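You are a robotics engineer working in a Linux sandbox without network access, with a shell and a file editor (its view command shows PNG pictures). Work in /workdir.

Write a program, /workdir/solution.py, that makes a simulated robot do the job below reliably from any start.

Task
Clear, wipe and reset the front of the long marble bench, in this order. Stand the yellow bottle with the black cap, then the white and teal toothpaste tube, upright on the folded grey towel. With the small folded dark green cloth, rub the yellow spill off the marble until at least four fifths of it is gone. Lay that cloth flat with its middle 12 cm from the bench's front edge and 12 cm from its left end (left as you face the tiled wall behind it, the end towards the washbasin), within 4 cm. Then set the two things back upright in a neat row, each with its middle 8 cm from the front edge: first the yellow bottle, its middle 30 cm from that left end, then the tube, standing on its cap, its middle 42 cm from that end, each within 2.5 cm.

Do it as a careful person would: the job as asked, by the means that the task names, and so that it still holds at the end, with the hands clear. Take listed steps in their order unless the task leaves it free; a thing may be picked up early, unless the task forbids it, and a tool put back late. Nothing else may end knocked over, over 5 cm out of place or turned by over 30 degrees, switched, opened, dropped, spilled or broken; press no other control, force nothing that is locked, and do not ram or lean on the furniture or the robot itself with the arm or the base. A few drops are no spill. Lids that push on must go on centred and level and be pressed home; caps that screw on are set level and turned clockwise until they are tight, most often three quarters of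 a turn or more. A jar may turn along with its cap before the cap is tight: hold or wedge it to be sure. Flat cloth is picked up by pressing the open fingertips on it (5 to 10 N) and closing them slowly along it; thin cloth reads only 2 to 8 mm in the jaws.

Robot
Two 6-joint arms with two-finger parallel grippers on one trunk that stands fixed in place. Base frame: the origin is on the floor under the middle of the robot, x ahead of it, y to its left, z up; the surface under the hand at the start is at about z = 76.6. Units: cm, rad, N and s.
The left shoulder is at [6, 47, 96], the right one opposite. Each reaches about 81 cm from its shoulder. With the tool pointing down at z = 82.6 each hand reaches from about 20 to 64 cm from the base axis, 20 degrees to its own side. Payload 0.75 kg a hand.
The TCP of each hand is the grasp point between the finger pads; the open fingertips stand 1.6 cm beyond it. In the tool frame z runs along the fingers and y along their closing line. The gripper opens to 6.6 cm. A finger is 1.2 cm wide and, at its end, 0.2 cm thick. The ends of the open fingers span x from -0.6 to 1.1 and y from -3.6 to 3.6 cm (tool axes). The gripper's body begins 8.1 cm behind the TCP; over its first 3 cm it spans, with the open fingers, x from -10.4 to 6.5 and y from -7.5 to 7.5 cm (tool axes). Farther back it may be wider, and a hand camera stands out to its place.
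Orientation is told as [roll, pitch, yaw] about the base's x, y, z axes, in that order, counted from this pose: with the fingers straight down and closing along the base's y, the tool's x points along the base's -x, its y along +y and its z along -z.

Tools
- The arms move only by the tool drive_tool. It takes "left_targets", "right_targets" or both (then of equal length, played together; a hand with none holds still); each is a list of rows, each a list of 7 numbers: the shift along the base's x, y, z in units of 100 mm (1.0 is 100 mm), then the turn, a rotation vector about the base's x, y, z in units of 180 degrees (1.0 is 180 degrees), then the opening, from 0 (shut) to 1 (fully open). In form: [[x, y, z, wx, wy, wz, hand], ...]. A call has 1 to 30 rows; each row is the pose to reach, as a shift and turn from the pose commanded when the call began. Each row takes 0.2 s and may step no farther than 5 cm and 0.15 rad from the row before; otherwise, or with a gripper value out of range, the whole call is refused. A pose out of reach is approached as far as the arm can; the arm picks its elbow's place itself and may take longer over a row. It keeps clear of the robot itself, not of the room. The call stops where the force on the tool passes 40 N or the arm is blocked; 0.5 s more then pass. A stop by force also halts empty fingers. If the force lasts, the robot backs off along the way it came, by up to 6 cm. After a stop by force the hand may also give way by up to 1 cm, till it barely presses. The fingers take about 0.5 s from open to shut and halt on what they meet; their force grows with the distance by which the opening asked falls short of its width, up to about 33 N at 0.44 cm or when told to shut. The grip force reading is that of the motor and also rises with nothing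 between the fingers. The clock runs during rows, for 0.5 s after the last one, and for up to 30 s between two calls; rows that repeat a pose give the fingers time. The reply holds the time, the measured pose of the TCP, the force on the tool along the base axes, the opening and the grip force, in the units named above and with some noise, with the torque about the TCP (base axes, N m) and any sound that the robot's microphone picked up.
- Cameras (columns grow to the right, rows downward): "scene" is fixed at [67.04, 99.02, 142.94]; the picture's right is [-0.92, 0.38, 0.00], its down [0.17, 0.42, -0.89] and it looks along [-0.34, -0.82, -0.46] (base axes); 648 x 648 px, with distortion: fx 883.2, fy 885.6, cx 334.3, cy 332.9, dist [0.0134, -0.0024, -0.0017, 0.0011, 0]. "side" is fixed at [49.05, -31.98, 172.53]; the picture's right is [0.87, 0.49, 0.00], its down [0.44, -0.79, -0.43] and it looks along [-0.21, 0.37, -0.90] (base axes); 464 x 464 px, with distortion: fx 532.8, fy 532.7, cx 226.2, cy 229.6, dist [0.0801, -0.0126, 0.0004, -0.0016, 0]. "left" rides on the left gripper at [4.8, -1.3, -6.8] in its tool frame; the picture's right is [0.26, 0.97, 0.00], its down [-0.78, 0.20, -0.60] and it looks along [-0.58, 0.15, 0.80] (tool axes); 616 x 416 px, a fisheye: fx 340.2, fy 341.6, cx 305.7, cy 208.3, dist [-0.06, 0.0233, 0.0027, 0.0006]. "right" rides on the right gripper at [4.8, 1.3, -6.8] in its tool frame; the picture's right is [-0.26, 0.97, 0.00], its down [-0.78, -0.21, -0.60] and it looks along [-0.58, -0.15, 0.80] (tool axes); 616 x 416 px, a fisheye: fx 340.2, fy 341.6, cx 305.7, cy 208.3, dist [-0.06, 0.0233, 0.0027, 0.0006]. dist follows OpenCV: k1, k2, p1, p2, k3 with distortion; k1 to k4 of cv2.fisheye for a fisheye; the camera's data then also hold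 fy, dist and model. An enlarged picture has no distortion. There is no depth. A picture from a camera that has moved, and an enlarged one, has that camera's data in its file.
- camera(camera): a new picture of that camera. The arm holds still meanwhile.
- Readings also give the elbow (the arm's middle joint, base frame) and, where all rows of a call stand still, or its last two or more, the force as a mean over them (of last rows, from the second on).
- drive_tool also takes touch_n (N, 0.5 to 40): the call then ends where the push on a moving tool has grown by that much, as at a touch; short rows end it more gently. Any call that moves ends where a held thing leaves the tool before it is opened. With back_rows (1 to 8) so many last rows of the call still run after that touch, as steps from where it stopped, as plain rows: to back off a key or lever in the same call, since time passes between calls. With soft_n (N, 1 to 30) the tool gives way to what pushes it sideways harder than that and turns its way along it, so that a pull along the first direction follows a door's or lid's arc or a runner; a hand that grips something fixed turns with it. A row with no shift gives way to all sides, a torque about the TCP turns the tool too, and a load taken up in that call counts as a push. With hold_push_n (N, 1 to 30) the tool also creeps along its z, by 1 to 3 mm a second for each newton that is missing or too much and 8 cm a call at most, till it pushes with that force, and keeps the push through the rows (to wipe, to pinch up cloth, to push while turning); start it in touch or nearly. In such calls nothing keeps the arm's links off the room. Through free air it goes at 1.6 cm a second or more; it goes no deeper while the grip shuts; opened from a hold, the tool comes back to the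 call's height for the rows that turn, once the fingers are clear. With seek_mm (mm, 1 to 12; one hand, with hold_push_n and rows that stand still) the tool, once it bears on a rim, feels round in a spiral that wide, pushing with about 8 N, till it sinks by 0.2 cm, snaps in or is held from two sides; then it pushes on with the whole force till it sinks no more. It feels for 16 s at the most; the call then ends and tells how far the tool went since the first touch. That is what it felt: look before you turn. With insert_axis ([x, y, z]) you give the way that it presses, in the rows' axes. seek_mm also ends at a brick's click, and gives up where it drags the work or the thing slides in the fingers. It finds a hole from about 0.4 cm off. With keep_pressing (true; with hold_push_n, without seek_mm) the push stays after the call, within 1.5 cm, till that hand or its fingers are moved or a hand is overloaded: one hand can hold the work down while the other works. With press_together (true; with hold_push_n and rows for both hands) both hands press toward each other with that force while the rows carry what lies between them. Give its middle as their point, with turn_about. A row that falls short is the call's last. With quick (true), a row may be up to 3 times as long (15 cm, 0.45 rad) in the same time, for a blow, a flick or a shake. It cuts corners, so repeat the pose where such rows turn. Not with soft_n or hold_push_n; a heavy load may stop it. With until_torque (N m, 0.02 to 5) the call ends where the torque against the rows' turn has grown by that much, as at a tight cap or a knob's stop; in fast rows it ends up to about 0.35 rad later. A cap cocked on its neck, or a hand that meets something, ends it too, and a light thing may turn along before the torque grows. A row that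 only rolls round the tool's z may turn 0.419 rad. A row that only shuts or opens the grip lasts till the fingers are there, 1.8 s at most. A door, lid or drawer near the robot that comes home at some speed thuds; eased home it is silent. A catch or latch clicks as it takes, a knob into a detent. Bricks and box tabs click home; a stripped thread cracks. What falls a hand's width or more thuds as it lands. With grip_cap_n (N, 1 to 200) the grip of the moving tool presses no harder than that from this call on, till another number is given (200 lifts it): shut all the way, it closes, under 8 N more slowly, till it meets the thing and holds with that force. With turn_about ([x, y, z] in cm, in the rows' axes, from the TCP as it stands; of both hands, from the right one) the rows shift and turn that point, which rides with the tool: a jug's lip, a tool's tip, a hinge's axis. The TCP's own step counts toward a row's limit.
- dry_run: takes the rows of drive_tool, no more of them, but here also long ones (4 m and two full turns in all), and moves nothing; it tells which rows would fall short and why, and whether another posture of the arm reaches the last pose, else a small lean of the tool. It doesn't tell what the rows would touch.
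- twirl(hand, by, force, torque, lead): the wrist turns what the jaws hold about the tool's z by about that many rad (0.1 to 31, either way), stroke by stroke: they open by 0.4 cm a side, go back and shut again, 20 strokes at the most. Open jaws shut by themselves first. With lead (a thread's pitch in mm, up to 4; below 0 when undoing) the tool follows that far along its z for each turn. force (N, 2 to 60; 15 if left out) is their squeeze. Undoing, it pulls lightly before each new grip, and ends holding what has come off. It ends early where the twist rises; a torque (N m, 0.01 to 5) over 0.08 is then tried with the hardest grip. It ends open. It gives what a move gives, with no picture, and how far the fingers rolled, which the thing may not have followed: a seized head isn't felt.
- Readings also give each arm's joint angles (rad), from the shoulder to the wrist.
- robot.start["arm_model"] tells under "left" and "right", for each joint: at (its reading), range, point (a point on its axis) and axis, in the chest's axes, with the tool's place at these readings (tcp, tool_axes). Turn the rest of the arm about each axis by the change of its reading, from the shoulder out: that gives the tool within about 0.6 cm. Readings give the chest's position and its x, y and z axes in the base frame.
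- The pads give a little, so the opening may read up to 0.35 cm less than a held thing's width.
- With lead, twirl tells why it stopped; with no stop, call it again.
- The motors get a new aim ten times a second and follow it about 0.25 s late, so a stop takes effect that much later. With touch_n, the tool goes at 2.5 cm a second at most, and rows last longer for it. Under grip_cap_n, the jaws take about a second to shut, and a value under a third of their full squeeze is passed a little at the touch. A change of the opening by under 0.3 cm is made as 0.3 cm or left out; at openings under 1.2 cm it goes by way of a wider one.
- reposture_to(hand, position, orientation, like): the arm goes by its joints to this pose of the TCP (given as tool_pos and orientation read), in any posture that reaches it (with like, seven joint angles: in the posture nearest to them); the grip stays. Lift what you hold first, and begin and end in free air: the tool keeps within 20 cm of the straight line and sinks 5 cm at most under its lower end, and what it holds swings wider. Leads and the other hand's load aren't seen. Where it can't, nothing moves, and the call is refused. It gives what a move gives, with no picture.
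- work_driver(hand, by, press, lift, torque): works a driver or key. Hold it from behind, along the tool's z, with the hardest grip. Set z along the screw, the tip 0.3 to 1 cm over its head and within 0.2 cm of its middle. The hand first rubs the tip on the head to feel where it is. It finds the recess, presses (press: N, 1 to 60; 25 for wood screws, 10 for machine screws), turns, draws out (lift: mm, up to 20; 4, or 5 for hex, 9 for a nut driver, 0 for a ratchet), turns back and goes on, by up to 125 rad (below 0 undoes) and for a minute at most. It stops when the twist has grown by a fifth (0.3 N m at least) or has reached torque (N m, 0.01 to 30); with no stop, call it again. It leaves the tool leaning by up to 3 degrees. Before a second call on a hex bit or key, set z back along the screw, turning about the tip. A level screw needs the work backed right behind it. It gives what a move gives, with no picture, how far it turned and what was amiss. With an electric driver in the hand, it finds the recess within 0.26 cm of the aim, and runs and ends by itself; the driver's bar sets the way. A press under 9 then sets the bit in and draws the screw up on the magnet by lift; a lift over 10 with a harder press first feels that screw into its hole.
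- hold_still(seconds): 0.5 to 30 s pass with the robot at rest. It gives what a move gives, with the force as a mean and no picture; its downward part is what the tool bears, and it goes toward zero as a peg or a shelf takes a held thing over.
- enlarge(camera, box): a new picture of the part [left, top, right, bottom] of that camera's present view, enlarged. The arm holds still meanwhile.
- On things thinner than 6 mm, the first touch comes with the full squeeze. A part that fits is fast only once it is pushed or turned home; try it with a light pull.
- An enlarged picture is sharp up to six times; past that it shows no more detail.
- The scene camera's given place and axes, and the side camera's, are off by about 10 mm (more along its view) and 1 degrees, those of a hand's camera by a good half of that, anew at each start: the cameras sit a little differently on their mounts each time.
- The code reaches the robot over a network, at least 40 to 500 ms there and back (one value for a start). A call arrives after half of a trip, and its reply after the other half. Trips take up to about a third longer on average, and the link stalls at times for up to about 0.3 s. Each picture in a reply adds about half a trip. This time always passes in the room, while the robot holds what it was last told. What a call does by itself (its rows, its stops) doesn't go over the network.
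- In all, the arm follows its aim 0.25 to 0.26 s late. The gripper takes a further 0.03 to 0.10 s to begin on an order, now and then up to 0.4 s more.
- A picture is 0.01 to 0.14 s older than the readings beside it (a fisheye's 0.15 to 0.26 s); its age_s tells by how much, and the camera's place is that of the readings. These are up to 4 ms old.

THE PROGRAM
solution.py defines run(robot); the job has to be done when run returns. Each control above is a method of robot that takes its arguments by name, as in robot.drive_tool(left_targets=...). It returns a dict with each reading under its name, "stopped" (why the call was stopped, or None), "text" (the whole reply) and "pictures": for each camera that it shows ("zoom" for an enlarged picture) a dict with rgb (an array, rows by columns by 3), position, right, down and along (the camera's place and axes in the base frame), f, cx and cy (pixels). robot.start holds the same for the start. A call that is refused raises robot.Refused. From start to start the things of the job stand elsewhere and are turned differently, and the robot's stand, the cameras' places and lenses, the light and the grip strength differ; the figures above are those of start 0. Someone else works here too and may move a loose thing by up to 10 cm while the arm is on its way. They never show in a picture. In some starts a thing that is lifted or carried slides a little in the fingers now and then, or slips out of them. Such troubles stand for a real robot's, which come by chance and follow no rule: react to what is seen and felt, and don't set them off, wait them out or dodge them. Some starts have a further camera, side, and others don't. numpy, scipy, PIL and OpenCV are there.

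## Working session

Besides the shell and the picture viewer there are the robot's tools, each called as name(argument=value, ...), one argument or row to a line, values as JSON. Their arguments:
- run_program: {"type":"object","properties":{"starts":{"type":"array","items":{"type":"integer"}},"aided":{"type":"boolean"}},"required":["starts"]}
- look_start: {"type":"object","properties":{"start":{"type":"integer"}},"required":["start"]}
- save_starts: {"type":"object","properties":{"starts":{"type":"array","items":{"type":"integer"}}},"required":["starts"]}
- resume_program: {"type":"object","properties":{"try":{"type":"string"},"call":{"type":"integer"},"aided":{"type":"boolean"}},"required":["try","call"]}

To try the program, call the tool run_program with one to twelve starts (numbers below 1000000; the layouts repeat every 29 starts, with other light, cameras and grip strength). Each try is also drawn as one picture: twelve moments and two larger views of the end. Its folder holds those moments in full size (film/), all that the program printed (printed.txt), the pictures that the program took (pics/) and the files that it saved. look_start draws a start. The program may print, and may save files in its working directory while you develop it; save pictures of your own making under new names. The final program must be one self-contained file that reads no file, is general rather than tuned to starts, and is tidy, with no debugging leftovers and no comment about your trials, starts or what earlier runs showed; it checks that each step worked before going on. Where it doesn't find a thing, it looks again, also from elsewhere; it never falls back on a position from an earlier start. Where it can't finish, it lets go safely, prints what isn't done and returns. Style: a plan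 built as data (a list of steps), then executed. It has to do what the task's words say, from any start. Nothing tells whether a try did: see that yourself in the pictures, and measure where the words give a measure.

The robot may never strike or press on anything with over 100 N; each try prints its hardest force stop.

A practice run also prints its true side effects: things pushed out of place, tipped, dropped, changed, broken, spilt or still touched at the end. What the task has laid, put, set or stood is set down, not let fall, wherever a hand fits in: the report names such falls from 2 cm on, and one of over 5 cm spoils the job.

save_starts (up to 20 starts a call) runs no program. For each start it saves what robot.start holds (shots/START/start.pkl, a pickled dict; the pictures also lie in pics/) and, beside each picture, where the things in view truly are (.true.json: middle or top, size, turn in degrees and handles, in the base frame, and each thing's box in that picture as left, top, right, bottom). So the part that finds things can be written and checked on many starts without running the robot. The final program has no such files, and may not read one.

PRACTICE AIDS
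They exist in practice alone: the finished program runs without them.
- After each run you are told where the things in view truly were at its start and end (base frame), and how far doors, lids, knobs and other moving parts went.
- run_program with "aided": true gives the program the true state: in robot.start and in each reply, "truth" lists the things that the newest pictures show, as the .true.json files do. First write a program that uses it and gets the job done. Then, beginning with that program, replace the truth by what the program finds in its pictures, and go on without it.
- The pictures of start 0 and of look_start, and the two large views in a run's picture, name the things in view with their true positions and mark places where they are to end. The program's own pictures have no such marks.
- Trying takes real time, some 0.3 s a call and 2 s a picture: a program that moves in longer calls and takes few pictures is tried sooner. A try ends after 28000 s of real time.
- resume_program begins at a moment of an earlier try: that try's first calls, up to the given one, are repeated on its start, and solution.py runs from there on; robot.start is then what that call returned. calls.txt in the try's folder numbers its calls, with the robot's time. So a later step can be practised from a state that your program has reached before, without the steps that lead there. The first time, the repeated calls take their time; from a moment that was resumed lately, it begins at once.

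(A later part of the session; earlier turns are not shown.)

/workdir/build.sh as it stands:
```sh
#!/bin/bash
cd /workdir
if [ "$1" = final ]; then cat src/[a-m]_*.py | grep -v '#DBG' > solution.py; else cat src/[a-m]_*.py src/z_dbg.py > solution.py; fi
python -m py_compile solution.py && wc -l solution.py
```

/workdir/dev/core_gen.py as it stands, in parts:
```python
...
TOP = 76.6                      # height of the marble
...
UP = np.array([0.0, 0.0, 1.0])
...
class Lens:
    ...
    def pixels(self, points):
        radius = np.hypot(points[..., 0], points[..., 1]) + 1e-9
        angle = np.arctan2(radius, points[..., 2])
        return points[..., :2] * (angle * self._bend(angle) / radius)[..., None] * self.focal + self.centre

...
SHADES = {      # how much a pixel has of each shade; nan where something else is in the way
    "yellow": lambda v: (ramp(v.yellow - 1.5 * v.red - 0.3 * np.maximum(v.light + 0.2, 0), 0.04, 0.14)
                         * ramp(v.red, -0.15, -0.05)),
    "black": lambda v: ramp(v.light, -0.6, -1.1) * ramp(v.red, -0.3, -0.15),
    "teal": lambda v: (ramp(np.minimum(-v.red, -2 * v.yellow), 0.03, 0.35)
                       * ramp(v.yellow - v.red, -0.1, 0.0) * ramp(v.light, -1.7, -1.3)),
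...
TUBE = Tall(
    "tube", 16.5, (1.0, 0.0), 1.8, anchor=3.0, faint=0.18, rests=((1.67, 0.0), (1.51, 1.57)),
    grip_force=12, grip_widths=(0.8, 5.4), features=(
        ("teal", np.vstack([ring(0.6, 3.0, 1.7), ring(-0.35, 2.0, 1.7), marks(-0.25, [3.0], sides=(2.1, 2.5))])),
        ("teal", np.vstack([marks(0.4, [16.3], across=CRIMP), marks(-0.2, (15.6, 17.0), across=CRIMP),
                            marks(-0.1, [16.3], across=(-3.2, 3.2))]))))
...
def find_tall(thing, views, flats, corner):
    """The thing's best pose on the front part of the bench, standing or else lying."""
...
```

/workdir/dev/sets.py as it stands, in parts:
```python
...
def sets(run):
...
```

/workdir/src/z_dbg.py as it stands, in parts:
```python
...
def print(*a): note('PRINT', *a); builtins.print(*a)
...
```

```bash
cd /workdir && cat runs/015_start16/printed.txt | head -40; cut -c1-220 runs/015_start16/out.txt | grep -v '^   down' | head -90
```

```text
Trying to stand the bottle on the towel: toppled for the test.
Trying to stand the tube on the towel: toppled for the test.
Trying to stand the tube on the towel: the left hand cannot reach [36.3 10.9 82.3].
Trying to stand the tube on the towel: the left hand cannot reach [ 26.  38. 110.].
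Trying to stand the tube on the towel: the left hand cannot reach [ 26.  38. 110.].
Trying to stand the tube on the towel: the left hand cannot reach [ 26.  38. 110.].
Trying to stand the tube on the towel: the left hand cannot reach [ 26.  38. 110.].
Trying to take the hands away: the left hand cannot reach [ 26.  38. 110.].
Not done: stand the tube on the towel.
[0 0s] ===== survey the bench
[44 72s] calibration 0.002447622504292626 3954
[44 72s] corner  [22.8 37.4 76.6] yaw 0 tilt 0 s 0.90 | err [-0.2  0.4]
[44 72s] found towel [ 34.  -28.4  76.6] yaw 115 tilt 0 s 0.71 | truth@44 err [0.4  1.2  0.05] yaw -64.0 tilt 0
[44 72s] found cloth [50.4  4.6 76.6] yaw 80 tilt 0 s 0.76 | truth@44 err [-0.2  0.6  0. ] yaw 78.0 tilt 0
[44 72s] found bottle [37.79 17.42 76.6 ] yaw 0 tilt 0 s 0.74 | truth@44 err [-0.21  0.42  0.  ] yaw 0.0 tilt 0
[44 72s] found tube [38.59 -1.29 76.6 ] yaw 69 tilt 0 s 0.58 | truth@44 err [-0.01  0.41  0.05] yaw 68.0 tilt 0
[44 72s] spill 160.0 [39.13 15.96 76.6 ] unseen 0.0
[44 72s] ===== stand the bottle on the towel
[44 72s] leg bottle left [37.79 17.42 87.5  -0.75  0.44] [30.   16.   87.5  -1.04  0.44] [3.18 1.12]
[49 110s] confirm bottle [37.74 17.39 76.6 ] yaw 0 tilt 0 s 0.66 | truth@49 err [-0.26  0.39  0.  ] yaw 0.0 tilt 0
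[49 110s]   other tube [38.62 -1.35 76.6 ] yaw 68 tilt 0 s 0.55 | truth@49 err [0.02 0.35 0.05] yaw 68.0 tilt 0
[54 117s] held bottle left [37.9  17.3  87.57 -0.75  0.44] w 4.52 | truth@54 fwd/side/up [ 0.28 -0.16 -2.57] tilt 0 foot 76.6
[57 122s] TOPPLE bottle [31.52 16.15 89.15 -1.    0.04] -0.4
[58 123s]    MOVED hand wash bottle 57 [30.9, 16.9, 87.9] -> [35.2, 10.9, 79.0] tilt 90 hands [31.39, 15.57, 90.3] [26.49, -11.15, 105.5]
[58 123s]    TEXT ['heard: thud']
[60 127s] PRINT Trying to stand the bottle on the towel: toppled for the test.
[74 151s] found towel [ 33.6 -28.2  76.6] yaw 115 tilt 0 s 0.80 | truth@74 err [0.   1.4  0.05] yaw -64.0 tilt 0
[74 151s] found cloth [50.4  4.6 76.6] yaw 80 tilt 0 s 0.77 | truth@74 err [-0.2  0.6  0. ] yaw 78.0 tilt 0
[74 151s] found bottle [30.37 18.06 78.75] yaw 35 tilt 90 s 0.63 | truth@74 err [-0.02  0.28 -0.21] yaw 35.0 tilt 90
[74 151s] found tube [38.6  -1.29 76.6 ] yaw 68 tilt 0 s 0.57 | truth@74 err [0.   0.41 0.05] yaw 68.0 tilt 0
[83 175s] found bottle [30.31 17.97 78.85] yaw 35 tilt 90 s 0.64 | truth@83 err [-0.06  0.19 -0.07] yaw 35.0 tilt 90
[83 175s] raise left False [32.61 14.69 78.89 -0.96 -0.  ] [35.   26.   79.   -1.94  0.  ] 3 1.0642863618135512
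[88 184s] confirm bottle [30.33 18.16 78.5 ] yaw 34 tilt 87 s 0.55 | truth@88 err [-0.13  0.34 -0.07] yaw 35.0 tilt 90
[88 184s]   other tube [38.62 -1.38 76.6 ] yaw 69 tilt 0 s 0.55 | truth@88 err [0.02 0.32 0.05] yaw 68.0 tilt 0
[92 191s] held bottle left [32.58 15.01 78.51 -0.96 -0.  ] w 4.18 | truth@92 fwd/side/up [ 4.93 -0.13  0.39] tilt 90 foot 75.5
[98 202s]    down 2.91 -0.04 [10.4, -9.3, -5.3]
[99 203s]    down 2.76 -0.15 [5.9, -6.4, -1.4]
[100 204s]    down 2.73 -0.04 [4.0, -3.1, 3.0]
[101 206s]    down 2.47 -0.25 [2.8, -3.0, 5.2]
[102 207s]    down 1.93 -0.54 [-0.8, 0.0, 4.8]
[103 208s]    down 1.41 -0.52 [1.6, -1.7, 4.2]
[104 209s]    down 0.91 -0.5 [2.9, -2.5, 5.4]
[105 210s]    down 0.42 -0.49 [2.0, -1.8, 4.7]
[106 212s]    down -0.01 -0.43 [1.1, -1.1, 4.3]
[107 213s]    down -0.4 -0.39 [1.3, -2.9, 6.8]
[108 214s]    down -0.51 -0.11 [-0.4, 0.3, 17.4]
[121 239s] found bottle [36.93 29.43 78.78] yaw -20 tilt 90 s 0.76 | truth@121 err [-0.24  0.33 -0.25] yaw -21.0 tilt 90
[121 239s] raise left True [33.21 19.18 78.78 -1.92 -0.52] [32.   20.   87.5  -1.85  1.05] 5 0.7211496845574168
[126 251s] confirm bottle [36.85 29.37 78.99] yaw -20 tilt 90 s 0.52 | truth@126 err [-0.28  0.26 -0.01] yaw -21.0 tilt 90
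[126 251s]   other tube [38.61 -1.33 76.6 ] yaw 68 tilt 0 s 0.65 | truth@126 err [0.01 0.37 0.05] yaw 68.0 tilt 0
[130 258s] held bottle left [33.26 19.21 78.92 -1.92 -0.52] w 4.45 | truth@130 fwd/side/up [-2.22  0.3  -0.02] tilt 90 foot 75.5
[141 274s] held bottle left [31.9  19.95 91.61 -1.85  1.05] w 4.45 | truth@141 fwd/side/up [ 0.03  0.42 -2.41] tilt 0 foot 80.8
[141 274s] in hand bottle [32.01 19.84 81.08] yaw -16 tilt 1 s 0.57 | truth@141 err [-0.36 -0.08  0.28] yaw -59.0 tilt 0
[143 278s]    down 0.92 -0.55 [-0.9, 0.3, 3.6]
[144 279s]    down 0.42 -0.5 [1.6, -0.8, 2.9]
[145 280s]    down 0.32 -0.1 [-3.9, 0.4, 12.1]
[145 280s] held bottle left [31.99 19.89 87.45 -1.84  1.07] w 4.45 | truth@145 fwd/side/up [ 0.13  0.25 -2.45] tilt 0 foot 76.6
[150 286s] confirm bottle [31.96 20.31 76.6 ] yaw -16 tilt 0 s 0.61 | truth@150 err [-0.24  0.61  0.  ] yaw -59.0 tilt 0
[150 286s]   other tube [38.57 -1.31 76.6 ] yaw 68 tilt 0 s 0.68 | truth@150 err [-0.03  0.39  0.05] yaw 68.0 tilt 0
[150 286s] leg bottle left [31.96 20.31 87.5  -0.8   0.35] [30.   16.   87.5  -0.91  0.35] [3.31 1.16]
[155 297s] confirm bottle [32.03 19.88 76.6 ] yaw -16 tilt 0 s 0.68 | truth@155 err [-0.17  0.18  0.  ] yaw -59.0 tilt 0
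[155 297s]   other tube [38.51 -1.35 76.6 ] yaw 68 tilt 0 s 0.14 | truth@155 err [-0.09  0.35  0.05] yaw 68.0 tilt 0
[159 304s] held bottle left [31.95 19.82 87.38 -0.8   0.35] w 4.52 | truth@159 fwd/side/up [ 0.26 -0.04 -2.38] tilt 1 foot 76.6
[163 306s] held bottle left [31.76 19.86 90.49 -0.81  0.34] w 4.52 | truth@163 fwd/side/up [ 0.28 -0.08 -2.29] tilt 1 foot 79.7
[163 306s] in hand bottle [31.87 19.83 79.77] yaw 44 tilt 1 s 0.62 | truth@163 err [-0.09  0.28 -0.03] yaw -60.0 tilt 1
[166 308s] held bottle left [30.38 15.97 91.78 -0.9   0.39] w 4.52 | truth@166 fwd/side/up [ 0.35  0.01 -2.28] tilt 4 foot 80.9
[166 308s] in hand bottle [30.5  15.86 81.08] yaw 38 tilt 1 s 0.59 | truth@166 err [-0.1   0.32 -0.02] yaw -65.0 tilt 4
[169 313s]    down 0.89 -0.44 [1.9, -1.9, 6.2]
[170 314s]    down 0.27 -0.61 [1.5, -0.8, 4.8]
[171 315s]    down 0.09 -0.19 [1.4, -1.2, 8.9]
[172 316s]    down 0.02 -0.06 [1.2, -1.4, 16.5]
[172 316s] held bottle left [30.17 15.63 87.33 -0.91  0.37] w 4.52 | truth@172 fwd/side/up [ 0.18  0.03 -2.33] tilt 1 foot 76.6
[177 321s] confirm bottle [30.03 15.86 76.6 ] yaw 38 tilt 0 s 0.66 | truth@177 err [-0.17  0.26  0.  ] yaw -67.0 tilt 0
[177 321s]   other tube [38.56 -1.36 76.6 ] yaw 68 tilt 0 s 0.49 | truth@177 err [-0.04  0.34  0.05] yaw 68.0 tilt 0
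[177 321s] leg bottle right [30.03 15.86 87.5   1.21  0.7 ] [ 35.92 -33.18  93.    -0.09   0.7 ] [1.51 2.34]
[182 330s] confirm bottle [30.   15.99 76.6 ] yaw 38 tilt 0 s 0.65 | truth@182 err [-0.2   0.39  0.  ] yaw -67.0 tilt 0
[182 330s]   other tube [38.49 -0.88 76.6 ] yaw 69 tilt 0 s 0.69 | truth@182 err [-0.11  0.82  0.05] yaw 68.0 tilt 0
[187 338s] held bottle right [30.22 15.99 87.46  1.2   0.69] w 4.49 | truth@187 fwd/side/up [-0.37 -0.12 -2.46] tilt 0 foot 76.6
[191 341s] held bottle right [30.13 16.13 89.92  1.21  0.69] w 4.49 | truth@191 fwd/side/up [-0.34 -0.32 -2.42] tilt 0 foot 79.1
[191 341s] in hand bottle [30.12 16.09 78.85] yaw 159 tilt 0 s 0.57 | truth@191 err [-0.19  0.38 -0.25] yaw -67.0 tilt 0
[200 355s] held bottle right [ 35.87 -33.19  96.27  -0.09   0.7 ] w 4.49 | truth@200 fwd/side/up [-0.54 -0.36 -2.37] tilt 1 foot 85.4
[200 355s] in hand bottle [ 35.73 -32.96  85.16] yaw 85 tilt 1 s 0.50 | truth@200 err [ 0.34  0.58 -0.35] yaw -141.0 tilt 1
[203 359s]    down 0.86 -0.32 [0.5, 1.1, 4.9]
[204 360s]    down 0.4 -0.46 [0.2, 2.1, 4.9]
[205 361s]    down -0.21 -0.61 [0.7, 1.9, 5.8]
[206 362s]    down -0.22 -0.01 [-1.7, 0.0, 11.2]
[206 362s] held bottle right [ 36.2  -33.15  92.99  -0.09   0.71] w 4.49 | truth@206 fwd/side/up [-0.67 -0.32 -2.49] tilt 0 foot 82.1
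[211 367s] confirm bottle [ 35.75 -33.13  82.1 ] yaw 85 tilt 0 s 0.65 | truth@211 err [0.25 0.37 0.  ] yaw -141.0 tilt 0
[211 367s]   other tube [38.39 -1.08 76.6 ] yaw 71 tilt 0 s 0.71 | truth@211 err [-0.21  0.62  0.05] yaw 68.0 tilt 0
[211 367s] ===== stand the tube on the towel
[211 367s] leg tube right [38.6  -1.29 87.5   1.21  0.52] [ 31.28 -23.22  93.     0.1    0.52] [2.58 2.75]
[216 376s]   other bottle [ 35.67 -33.03  82.1 ] yaw 85 tilt 0 s 0.40 | truth@216 err [0.17 0.47 0.  ] yaw -141.0 tilt 0
[216 376s] confirm tube [38.55 -1.33 76.6 ] yaw 70 tilt 0 s 0.54 | truth@216 err [-0.05  0.37  0.05] yaw 68.0 tilt 0
[220 384s] held tube right [38.62 -1.13 87.6   1.21  0.53] w 2.01 | truth@220 fwd/side/up [-0.48 -0.05 -2.7 ] tilt 1 foot 76.6
[224 392s] TOPPLE tube [36.36 -8.15 92.46  0.86  0.12] -0.4
[225 393s]    MOVED toothpaste tube 224 [35.1, -9.5, 91.4] -> [40.0, -3.0, 77.7] tilt 96 hands [35.04, 27.25, 105.4] [36.08, -9.13, 93.9]
[227 397s] PRINT Trying to stand the tube on the towel: toppled for the test.
[241 420s] found towel [ 34.  -28.8  76.6] yaw 115 tilt 0 s 0.77 | truth@241 err [0.4  0.8  0.05] yaw -64.0 tilt 0
[241 420s] found cloth [50.6  4.4 76.6] yaw 80 tilt 0 s 0.83 | truth@241 err [-0.2  0.4  0. ] yaw 78.0 tilt 0
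```

```bash
cd /workdir && cut -c1-220 runs/015_start16/out.txt | sed -n '/241 420s. found bottle/,$p' | head -60; echo; cut -c1-220 runs/015_start24/out.txt | grep -E "PRINT|raise|TOPPLE|MOVED" | head -30
```

```text
[241 420s] found bottle [ 35.94 -33.11  82.1 ] yaw 0 tilt 0 s 0.69 | truth@241 err [0.44 0.39 0.  ] yaw -141.0 tilt 0
[241 420s] found tube [ 38.35 -10.56  79.09] yaw 168 tilt 98 s 0.67 | truth@241 err [0.06 0.42 0.23] yaw 168.0 tilt 97
[250 445s] found tube [ 38.34 -10.61  79.1 ] yaw 168 tilt 98 s 0.76 | truth@250 err [0.03 0.38 0.22] yaw 168.0 tilt 97
[250 445s] raise left True [40.57 -0.05 78.64  1.36 -0.52] [38.   17.   87.5   1.34  1.19] 4 0.13122928476293774
[255 457s]   other bottle [ 35.93 -33.15  82.1 ] yaw 0 tilt 0 s 0.61 | truth@255 err [0.43 0.35 0.  ] yaw -141.0 tilt 0
[255 457s] confirm tube [ 38.17 -10.46  79.77] yaw 168 tilt 100 s 0.38 | truth@255 err [-0.15  0.49  0.61] yaw 168.0 tilt 97
[259 464s] held tube left [40.38 -0.25 79.02  1.36 -0.53] w 4.69 | truth@259 fwd/side/up [-2.88 -0.13 -1.32] tilt 97 foot 74.9
[271 483s] held tube left [37.99 16.98 93.23  1.34  1.19] w 4.69 | truth@271 fwd/side/up [ 2.76 -0.28 -1.73] tilt 46 foot 84.4
[271 483s] in hand tube [37.95 16.94 83.39] yaw 166 tilt 0 s 0.20 | truth@271 err [-0.98 -2.67  0.14] yaw 166.0 tilt 46
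[273 486s]    down 1.41 -0.65 [-5.6, 9.6, 4.2]
[274 488s]    down 1.0 -0.41 [-5.1, 9.1, 4.0]
[275 489s]    down 0.45 -0.56 [-5.7, 9.5, 2.9]
[276 490s]    down -0.03 -0.48 [-5.3, 8.4, 4.6]
[277 491s]    down -0.47 -0.43 [-2.0, 3.3, 4.2]
[278 492s]    down -0.93 -0.47 [-5.9, 10.9, 4.5]
[279 494s]    down -1.25 -0.32 [-9.4, 15.1, 8.8]
[280 495s]    down -1.81 -0.55 [-9.8, 14.8, 8.2]
[281 496s]    down -2.44 -0.63 [-11.8, 20.2, 7.0]
[282 497s]    down -2.91 -0.48 [-12.0, 19.3, 7.1]
[283 499s]    down -3.35 -0.43 [-7.6, 11.3, 7.4]
[284 500s]    down -3.89 -0.54 [-11.5, 18.6, 8.0]
[285 501s]    down -4.31 -0.43 [-8.8, 13.8, 6.6]
[286 502s]    down -4.92 -0.6 [-11.6, 20.6, 8.4]
[287 504s]    down -5.37 -0.46 [-10.6, 17.0, 8.3]
[288 505s]    down -5.8 -0.43 [-8.2, 12.8, 7.5]
[289 506s]    down -6.51 -0.71 [-11.1, 21.0, 8.4]
[290 507s]    down -6.63 -0.11 [-13.7, 22.5, 13.5]
[290 507s] held tube left [37.83 17.26 79.82  1.34  1.21] w 4.59 | truth@290 fwd/side/up [ 3.47 -0.19  0.18] tilt 79 foot 76.4
[291 508s] PRINT Trying to stand the tube on the towel: the left hand cannot reach [36.3 10.9 82.3].
[291 508s] PRINT Trying to stand the tube on the towel: the left hand cannot reach [ 26.  38. 110.].
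[291 508s] PRINT Trying to stand the tube on the towel: the left hand cannot reach [ 26.  38. 110.].
[291 508s] PRINT Trying to stand the tube on the towel: the left hand cannot reach [ 26.  38. 110.].
[291 508s] PRINT Trying to stand the tube on the towel: the left hand cannot reach [ 26.  38. 110.].
[291 508s] PRINT Trying to take the hands away: the left hand cannot reach [ 26.  38. 110.].
[291 508s] PRINT Not done: stand the tube on the towel.
[291 508s] real 1137.0445804595947 cpu 96.649665604 MB 341

[56 122s] TOPPLE bottle [36.57 18.24 87.78 -0.78  0.01] -0.4
[57 123s]    MOVED hand wash bottle 56 [35.0, 19.3, 86.8] -> [37.8, 11.7, 79.0] tilt 90 hands [36.08, 19.06, 89.02] [20.73, -12.05, 105.35]
[58 125s]    MOVED hand wash bottle 57 [37.8, 11.7, 79.0] -> [35.9, 9.5, 79.0] tilt 90 hands [35.78, 19.24, 94.5] [20.73, -12.04, 105.34]
[59 127s] PRINT Trying to stand the bottle on the towel: toppled for the test.
[82 176s] raise left False [33.1  12.29 78.85 -0.75  0.26] [35.   20.   79.    0.3   0.26] 1 0.6220739966829875
[121 244s] raise left True [41.97 22.5  78.91  0.31 -0.26] [47.   23.   87.5   0.78  1.31] 4 0.6519324655842053
[241 422s] TOPPLE tube [ 32.24 -20.7   94.88   0.71   0.04] -0.4
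[242 423s]    MOVED toothpaste tube 241 [30.9, -21.8, 93.2] -> [37.8, -13.2, 78.2] tilt 92 hands [18.53, 18.59, 105.3] [31.73, -20.86, 95.56]
[244 427s] PRINT Trying to stand the tube on the towel: toppled for the test.
[267 472s] raise right True [ 40.96 -13.34  78.55   0.25  -0.52] [ 41.   -13.    87.5   -0.8    1.19] 2 0.25299831547115625
[269 482s] PRINT Trying to stand the tube on the towel: the right hand cannot reach [ 45.8 -12.1  87.2].
[292 531s] raise right True [ 41.03 -13.33  78.5    0.25  -0.52] [ 41.   -13.    87.5   -0.8    1.19] 2 0.23621540983110337
[294 542s] PRINT Trying to stand the tube on the towel: the right hand cannot reach [ 45.9 -12.1  87.2].
[317 590s] raise right True [ 40.96 -13.31  78.55   0.25  -0.52] [ 41.   -13.    87.5   -0.8    1.19] 2 0.24629271878552714
[319 600s] PRINT Trying to stand the tube on the towel: the right hand cannot reach [ 45.8 -12.1  87.2].
[342 647s] raise right True [ 41.02 -13.31  78.49   0.25  -0.52] [ 41.   -13.    87.5   -0.8    1.19] 2 0.23210926047561786
[344 657s] PRINT Trying to stand the tube on the towel: the right hand cannot reach [ 45.9 -12.1  87.2].
[367 706s] raise right True [ 40.95 -13.33  78.6    0.25  -0.52] [ 41.   -13.    87.5   -0.8    1.18] 2 0.26171575233237354
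[369 716s] PRINT Trying to stand the tube on the towel: the right hand cannot reach [ 45.8 -12.1  87.3].
[371 724s] PRINT Not done: stand the tube on the towel.
```

```bash
cd /workdir && cat dev/t25.py dev/sets.py dev/t21.py; cut -c1-200 runs/015_start25/out.txt | grep -E "PRINT|raise|TOPPLE|found tube|confirm tube" | tail -22
```

```text
import sys; sys.path.insert(0,'/workdir/dev')
from sets import *
ims=[]
for spec in sys.argv[1:]:
    run,idx,name=spec.split(':'); th=BOTTLE if name=='b' else TUBE
    for i,vs,T,corner,flats in sets('runs/'+run):
        if i!=int(idx): continue
        w=find_tall(th,vs,flats,corner); c=np.array(T[NAMES[th.name]]['centre'])
        ax=np.array([w.point(0,0,0),w.point(0,0,th.height)]); cr=np.array([w.point(x,0,16.3) for x in (-2.6,2.6)])
        for v in (vs+vs)[:6]:
            ims.append(crop(v,c,max(30,3800/np.linalg.norm(c-v.place)),260,[(ax,(0,0,255)),(cr,(255,0,255))]))
        break
mont(ims,6)
# caches the sets of views on which tall things were searched, with the truth
import sys,re; sys.path.insert(0,'/workdir/dev')
from off import *
from t19 import corner_of
NAMES = {'bottle': 'hand wash bottle', 'tube': 'toothpaste tube','towel':'folded hand towel','cloth':'folded cleaning cloth'}
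def sets(run):
    log,arms,views=loadrun(run); corner=corner_of(run)
    lines=[(int(l[1:].split()[0]),l) for l in open(run+'/out.txt') if l[0]=='[']
    idx=sorted({i for i,l in lines}); seen=set(); T={}; k=0
    for i in sorted({i for i,l in lines if '] found' in l}):
        prev=max([j for j in idx if j<i]+[-1]); vs=[v for v in views if prev<v.i<=i]
        while k<=i:
            T.update({t['name']:t for t in log[k][2].get('truth',[])}); k+=1
        key=(len(vs),str(T[NAMES['bottle']]['centre']),str(T[NAMES['tube']]['centre']))
        if key in seen or not vs: continue
        seen.add(key)
        flats={th:Sighting(at_height(T[NAMES[th.name]]['centre'],TOP),turn(np.radians(T[NAMES[th.name]]['yaw'])*UP)) for th in (TOWEL,CLOTH)}
        yield i,vs,dict(T),corner,flats
def judge(th,w,T):
    t=T[NAMES[th.name]]; e=w.point(0,0,t['size'][2]/2)-t['centre']; s=''
    if th is BOTTLE and np.linalg.norm(np.array(T['bottle cap']['centre'])-t['centre'])<8.5 and np.linalg.norm(w.point(0,0,16.4)-T['bottle cap']['centre'])>5: s='!END'
    return np.linalg.norm(e),f"{th.name[0]}{'L' if t['tilt']>30 else ''}{t['tilt'] if t['tilt']>100 else ''} e{np.linalg.norm(e[:2]):.1f},{e[2]:.1f} t{np.degrees(w.tilt)-t['tilt']:.0f} s{w.score:.2f}{s}"
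if __name__=='__main__':
  for run in sys.argv[1:]:
    print('\n'+run)
    for i,vs,T,corner,flats in sets(run):
        t0=time.time(); out=[]
        for th in (BOTTLE,TUBE):
            w=find_tall(th,vs,flats,corner); out.append(judge(th,w,T)[1])
        print('  ',i,len(vs),*out,'%.0fs'%(time.time()-t0),end=' |')
import sys; sys.path.insert(0,'/workdir/dev')
A=sys.argv[1:]; sys.argv=sys.argv[:1]
from t13 import *
rng=np.random.default_rng(int(A[0])); res=[]
for k in range(int(A[1])):
    try: j=mk(int(rng.integers(29)))
    except KeyError: continue
    th=(BOTTLE,TUBE)[k%2]; tw=j.scene[TOWEL]
    if th is TUBE: j.scene[BOTTLE]=Sighting(tw.point(5.5*rng.choice([-1,1]),0,5.5),np.eye(3))
    while True:
        yaw=rng.uniform(-np.pi,np.pi); onT=rng.random()<0.2 and th is BOTTLE
        mid=(tw.point(*rng.uniform(-3,3,2),5.5) if onT else j.on_bench(rng.uniform(4,24),rng.uniform(18,55)))+th.radius*UP
        ax=turn(yaw*UP)@turn([np.pi/2,0,0]); w=Sighting(mid-8.5*ax[:,2],ax)
        if gap(j.others(th),outline(th,w)).min()>th.radius-0.1: break
    out=[]; t0=time.time(); m0=j.corner.local(mid)[:2].round(0); fw=np.degrees(np.arctan2(-ax[1,2],-ax[0,2]))
    for step in range(3):
        j.scene[th]=w
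        spots=j.free_spots(th,3.0)[0]
        for stands in (True,False):
            ways=[(*way,h) for h,arm in j.rig.arms.items() for way in plan_raising(arm,th,w,spots,j.others(th),j.corner,stands)]
            if ways: break
        if not ways: out.append('NONE'); break
        m,path,h=max(ways,key=lambda x:x[0]); arm=j.rig.arms[h]; q=arm.home; bend=9
        for p in filled_in([PARK[h],stand_off(arm,path[0]),*path,stand_off(arm,path[-1]),PARK[h]],3):
            q2=arm.solve(p[:3],tool_axes(p),q)
            if q2 is None: bend=-9; break
            q=q2; bend=min(bend,q[4])
        out.append(f"{h[0]} {'UP' if stands else 'lay'} m{m:.2f} l{np.degrees(path[0,4]):.0f}>{np.degrees(path[-1,4]):.0f} b{bend:.2f}")
        R_=tool_axes(path[-1])@tool_axes(path[0]).T; w=Sighting(path[-1,:3]+R_@(w.foot-path[0,:3]),R_@w.axes)
        if stands: out.append('tilt%.0f'%np.degrees(w.tilt)); break
    print(th.name[0],'T' if onT else '',m0,'%.0f'%fw,*out,'%.0fs'%(time.time()-t0))
[59 153s] TOPPLE bottle [36.22 22.08 87.97 -0.67 -0.08] -0.4
[62 159s] PRINT Trying to stand the bottle on the towel: toppled for the test.
[76 189s] found tube [38.12  1.93 76.6 ] yaw 110 tilt 0 s 0.47 | truth@76 err [ 0.12 -0.57  0.05] yaw -69.0 tilt 0
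[85 220s] raise left True [50.23 27.55 79.2  -0.53 -0.  ] [47.   35.   87.5  -1.86  1.57] 2 0.5136726519098536
[183 406s] confirm tube [38.2   1.92 76.6 ] yaw 110 tilt 0 s 0.43 | truth@183 err [ 0.2  -0.58  0.05] yaw -69.0 tilt 0
[193 428s] TOPPLE tube [38.27  0.78 88.5   1.79  0.12] -0.4
[197 436s] PRINT Trying to stand the tube on the towel: toppled for the test.
[211 466s] found tube [41.43  0.21 78.43] yaw -136 tilt 88 s 0.35 | truth@211 err [-0.46 -0.89  0.96] yaw 14.0 tilt 96
[220 495s] found tube [41.37  0.26 78.67] yaw -176 tilt 92 s 0.36 | truth@220 err [-0.39 -0.79  0.64] yaw 14.0 tilt 96
[220 495s] raise left True [37.33 10.37 78.67 -1.19  0.26] [35.   23.   87.5  -2.   -1.35] 2 0.40028623837599836
[225 508s] confirm tube [41.15  1.28 78.95] yaw -135 tilt 88 s 0.53 | truth@225 err [-1.21 -0.03  1.56] yaw 14.0 tilt 96
[236 530s] PRINT Trying to stand the tube on the towel: the tube is not properly in the fingers.
[253 567s] found tube [44.28  6.85 78.87] yaw -159 tilt 96 s 0.44 | truth@253 err [ 0.44 -0.64  0.27] yaw 23.0 tilt 96
[262 597s] found tube [44.22  6.85 79.05] yaw -158 tilt 98 s 0.61 | truth@262 err [ 0.39 -0.66  0.25] yaw 23.0 tilt 96
[262 597s] raise left True [40.21 16.88 78.7  -1.19  0.52] [38.   23.   87.5  -2.21 -1.18] 2 0.3634845293685017
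[267 610s] confirm tube [44.07  7.78 79.37] yaw -155 tilt 97 s 0.38 | truth@267 err [-0.26  0.07  0.69] yaw 23.0 tilt 96
[298 667s] confirm tube [38.06 22.53 76.6 ] yaw -37 tilt 0 s 0.20 | truth@298 err [ 0.76 -0.17  0.05] yaw -42.0 tilt 0
[303 681s] confirm tube [38.18 22.19 76.6 ] yaw -43 tilt 0 s 0.37 | truth@303 err [ 0.88 -0.51  0.05] yaw -42.0 tilt 0
[328 723s] confirm tube [35.63  4.12 76.6 ] yaw -61 tilt 0 s 0.46 | truth@328 err [ 0.23 -0.58  0.05] yaw -59.0 tilt 0
[333 735s] confirm tube [35.67  4.07 76.6 ] yaw -60 tilt 0 s 0.31 | truth@333 err [ 0.27 -0.63  0.05] yaw -59.0 tilt 0
[360 782s] confirm tube [ 39.48 -22.76  82.1 ] yaw 111 tilt 0 s 0.31 | truth@360 err [-0.22 -0.36 -0.05] yaw -63.0 tilt 0
[362 792s] PRINT The job is done.
```

```bash
cd /workdir && cat > dev/t26.py <<'EOF'
import sys; sys.path.insert(0,'/workdir/dev')
from sets import *
def truth_pose(t):
    return t
for run,idx in (('015_start25',220),('015_start25',262),('015_start16',250)):
  for i,vs,T,corner,flats in sets('runs/'+run):
    if i!=idx and not (idx==220 and i==211) and not (idx==262 and i==253) and not (idx==250 and i==241): continue
    t=T['toothpaste tube']; print(run,i,{k:t[k] for k in t if k!='box'})
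    w=find_tall(TUBE,vs,flats,corner); c=np.array(t['centre'])
    d=w.axes[:,2]
    for v in vs[:6]:
        # scan along axis near the crimp for the least red pixel
        pts=np.array([c+d*h+np.cross(d,UP)*s+UP*u for h in np.arange(6.5,10,0.1) for s in (-1,0,1) for u in (-0.7,)]); pts[:,2]=TOP+0.3
        px=v.arm.lens.pixels((pts-v.place)@v.axes).round().astype(int)
        ok=(px[:,0]>=0)&(px[:,0]<616)&(px[:,1]>=0)&(px[:,1]<416)
        if not ok.all(): continue
        r=v.red[px[:,1],px[:,0]]; k=r.argmin(); x,y=px[k]
        print('   crimp r %.2f y %.2f l %.2f'%(v.red[y,x],v.yellow[y,x],v.light[y,x]), 'teal %.2f'%SHADES['teal'](v)[y,x],end=' ')
        cl=np.array(T['folded cleaning cloth']['centre'])+[0,0,1]; p=v.arm.lens.pixels(((cl-v.place)@v.axes)[None]).round().astype(int)[0]
        if 0<=p[0]<616 and 0<=p[1]<416: print('cloth r %.2f y %.2f l %.2f'%(v.red[p[1],p[0]],v.yellow[p[1],p[0]],v.light[p[1],p[0]]),end='')
        print()
EOF
python dev/t26.py
```

```text
015_start25 211 {'name': 'toothpaste tube', 'centre': [38.7, 8.7, 77.7], 'size': [5.6, 3.6, 16.5], 'yaw': 14.0, 'tilt': 96, 'foot_top_z': [75.0, 80.5]}
   crimp r -0.09 y 0.02 l -0.08 teal 0.00 cloth r -0.04 y 0.03 l -1.63
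   crimp r -0.06 y 0.04 l -1.71 teal 0.00 cloth r -0.52 y 0.20 l -0.64
   crimp r -0.10 y 0.00 l -1.70 teal 0.00 cloth r -0.57 y 0.22 l -0.77
   crimp r -0.18 y -0.02 l -0.27 teal 0.01 cloth r -0.03 y -0.03 l -1.75
   crimp r -0.22 y -0.04 l -0.32 teal 0.14 cloth r -0.50 y 0.19 l -0.76
   crimp r -0.15 y 0.01 l -0.22 teal 0.00 cloth r -0.53 y 0.20 l -0.80
015_start25 220 {'name': 'toothpaste tube', 'centre': [38.7, 8.7, 77.7], 'size': [5.6, 3.6, 16.5], 'yaw': 14.0, 'tilt': 96, 'foot_top_z': [75.0, 80.5]}
   crimp r -0.17 y -0.01 l -0.36 teal 0.00 cloth r -0.48 y 0.19 l -0.73
   crimp r -0.21 y -0.05 l -0.27 teal 0.21 cloth r -0.50 y 0.19 l -0.76
   crimp r -0.21 y -0.04 l -0.29 teal 0.19 cloth r -0.50 y 0.21 l -0.77
   crimp r -0.15 y 0.00 l -0.24 teal 0.00 cloth r -0.55 y 0.21 l -0.80
015_start25 253 {'name': 'toothpaste tube', 'centre': [40.8, 15.1, 77.7], 'size': [5.6, 3.6, 16.5], 'yaw': 23.0, 'tilt': 96, 'foot_top_z': [75.0, 80.5]}
   crimp r -0.05 y 0.02 l -1.79 teal 0.00 cloth r -0.52 y 0.20 l -0.63
   crimp r -0.10 y -0.00 l -1.85 teal 0.00 cloth r -0.56 y 0.22 l -0.77
   crimp r -0.24 y -0.11 l -0.25 teal 0.62 cloth r -0.02 y -0.01 l -1.66
   crimp r -0.30 y -0.15 l -0.27 teal 0.83 cloth r -0.50 y 0.20 l -0.76
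   crimp r -0.28 y -0.13 l -0.31 teal 0.73 cloth r -0.52 y 0.21 l -0.78
015_start25 262 {'name': 'toothpaste tube', 'centre': [40.8, 15.1, 77.7], 'size': [5.6, 3.6, 16.5], 'yaw': 23.0, 'tilt': 96, 'foot_top_z': [75.0, 80.5]}
   crimp r -0.27 y -0.12 l -0.34 teal 0.66 cloth r -0.48 y 0.18 l -0.71
   crimp r -0.34 y -0.17 l -0.31 teal 0.97 cloth r -0.51 y 0.18 l -0.75
   crimp r -0.38 y -0.19 l -0.34 teal 1.00 cloth r -0.54 y 0.21 l -0.77
   crimp r -0.24 y -0.13 l -0.26 teal 0.67 cloth r -0.57 y 0.21 l -0.84
015_start16 241 {'name': 'toothpaste tube', 'centre': [40.0, -3.0, 77.7], 'size': [5.6, 3.6, 16.5], 'yaw': 168.0, 'tilt': 97, 'foot_top_z': [74.9, 80.5]}
   crimp r -0.22 y -0.12 l -0.20 teal 0.60 cloth r -0.02 y 0.03 l -1.56
   crimp r -0.25 y -0.13 l -0.20 teal 0.68 cloth r -0.48 y 0.18 l -0.61
   crimp r -0.35 y -0.18 l -0.32 teal 1.00 cloth r -0.51 y 0.19 l -0.74
   crimp r -0.51 y -0.28 l -0.48 teal 1.00 cloth r -0.00 y 0.01 l -1.56
   crimp r -0.64 y -0.33 l -0.53 teal 1.00 cloth r -0.51 y 0.19 l -0.68
   crimp r -0.64 y -0.34 l -0.55 teal 1.00 cloth r -0.54 y 0.20 l -0.72
015_start16 250 {'name': 'toothpaste tube', 'centre': [40.0, -3.0, 77.7], 'size': [5.6, 3.6, 16.5], 'yaw': 168.0, 'tilt': 97, 'foot_top_z': [74.9, 80.5]}
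   crimp r -0.37 y -0.20 l -0.40 teal 1.00 cloth r -0.56 y 0.20 l -0.73
   crimp r -0.77 y -0.40 l -0.55 teal 1.00 cloth r -0.51 y 0.18 l -0.71
   crimp r -0.39 y -0.20 l -0.31 teal 1.00 cloth r -0.51 y 0.18 l -0.71
   crimp r -0.32 y -0.17 l -0.30 teal 0.91 cloth r -0.50 y 0.19 l -0.69
```

```bash
cd /workdir && nproc && cat dev/off.py | head -30 && ./build.sh && (for r in 15 17 25 16; do python dev/sets.py runs/015_start$r > /tmp/before_$r.txt 2>&1 & done; wait; cat /tmp/before_*.txt | tr '|' '\n' | grep -oE "t[L0-9]* e.*" | cut -d' ' -f1-4 | tr '\n' '|')
```

```text
2
import sys,os,pickle,time,json,glob
sys.path.insert(0,'/workdir/dev')
import numpy as np
np.set_printoptions(precision=2,suppress=True,linewidth=190)
_src=''.join(open(f).read() for f in sorted(glob.glob('/workdir/src/[a-m]_*.py')))
open('/workdir/dev/core_gen.py','w').write(_src)
from core_gen import *
import lib
View.project=lambda v,P: v.arm.lens.pixels((np.asarray(P,float)-v.place)@v.axes)
def loadrun(run,cal=True,ncal=None):
    log=pickle.load(open(run+'/log.pkl','rb')); st=log[0][2]
    arms={h:Arm(st,h) for h in HANDS}; views=[]
    if os.path.exists(run+'/err.pkl'):
        for h,e in pickle.load(open(run+'/err.pkl','rb')).items(): arms[h].errors=e
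        cal=False
    elif os.path.exists(run+'/extra.pkl') and 'errors' in pickle.load(open(run+'/extra.pkl','rb')):
        for h,e in pickle.load(open(run+'/extra.pkl','rb'))['errors'].items(): arms[h].errors=e
        cal=False
    for i,(n,k,o) in enumerate(log):
        if 'left_tool_pos' in o: last=o
        for h,p in o.get('pictures',{}).items():
            if h in HANDS:
                v=View(p,arms[h],arms[h].read_joints(last)); v.i=i; v.width=last[h+'_width']; v.truth={t['name']:t for t in o.get('truth',[])}; views.append(v)
    if cal:
        print(calibrate(arms,views[:ncal])); pickle.dump({h:arms[h].errors for h in HANDS},open(run+'/err.pkl','wb'))
        for v in views: v.update_pose()
    if len(views)>=22:
        for a in arms.values(): mask_fingers(a,views[:22])
    return log,arms,views
def truth(run): return lib.load(int(run.split('start')[-1].strip('/'))%29)[1]
1502 solution.py
t e0.2,0.0 t0 s0.65|t e0.2,0.0 t0 s0.59|t e0.1,0.0 t0 s0.62|tL e0.5,-0.2 t4 s0.54|tL e0.4,0.0 t-2 s0.57|tL e0.6,0.2 t-1 s0.41|t e0.4,0.0 t0 s0.48|t e0.4,0.0 t0 s0.58|t e0.4,0.0 t0 s0.57|t e0.4,0.0 t0 s0.59|t e0.4,0.0 t0 s0.58|tL e0.4,0.2 t1 s0.67|tL e0.4,0.2 t1 s0.76|t e0.3,0.0 t0 s0.65|t e0.3,0.0 t0 s0.53|t e0.3,0.0 t0 s0.65|tL e0.2,0.2 t1 s0.56|tL e0.3,0.2 t1 s0.65|tL e0.3,0.2 t1 s0.60|tL e0.3,0.1 t2 s0.77|tL e0.2,0.0 t0 s0.26|tL e0.2,0.1 t3 s0.58|t e0.3,0.0 t0 s0.26|t e0.4,0.0 t0 s0.45|t e0.6,0.0 t0 s0.50|t e0.6,0.0 t0 s0.47|t e0.4,0.0 t0 s0.66|tL e1.0,1.0 t-8 s0.35|tL e0.9,0.6 t-4 s0.36|tL e0.8,0.3 t0 s0.44|tL e0.8,0.3 t2 s0.61|
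```

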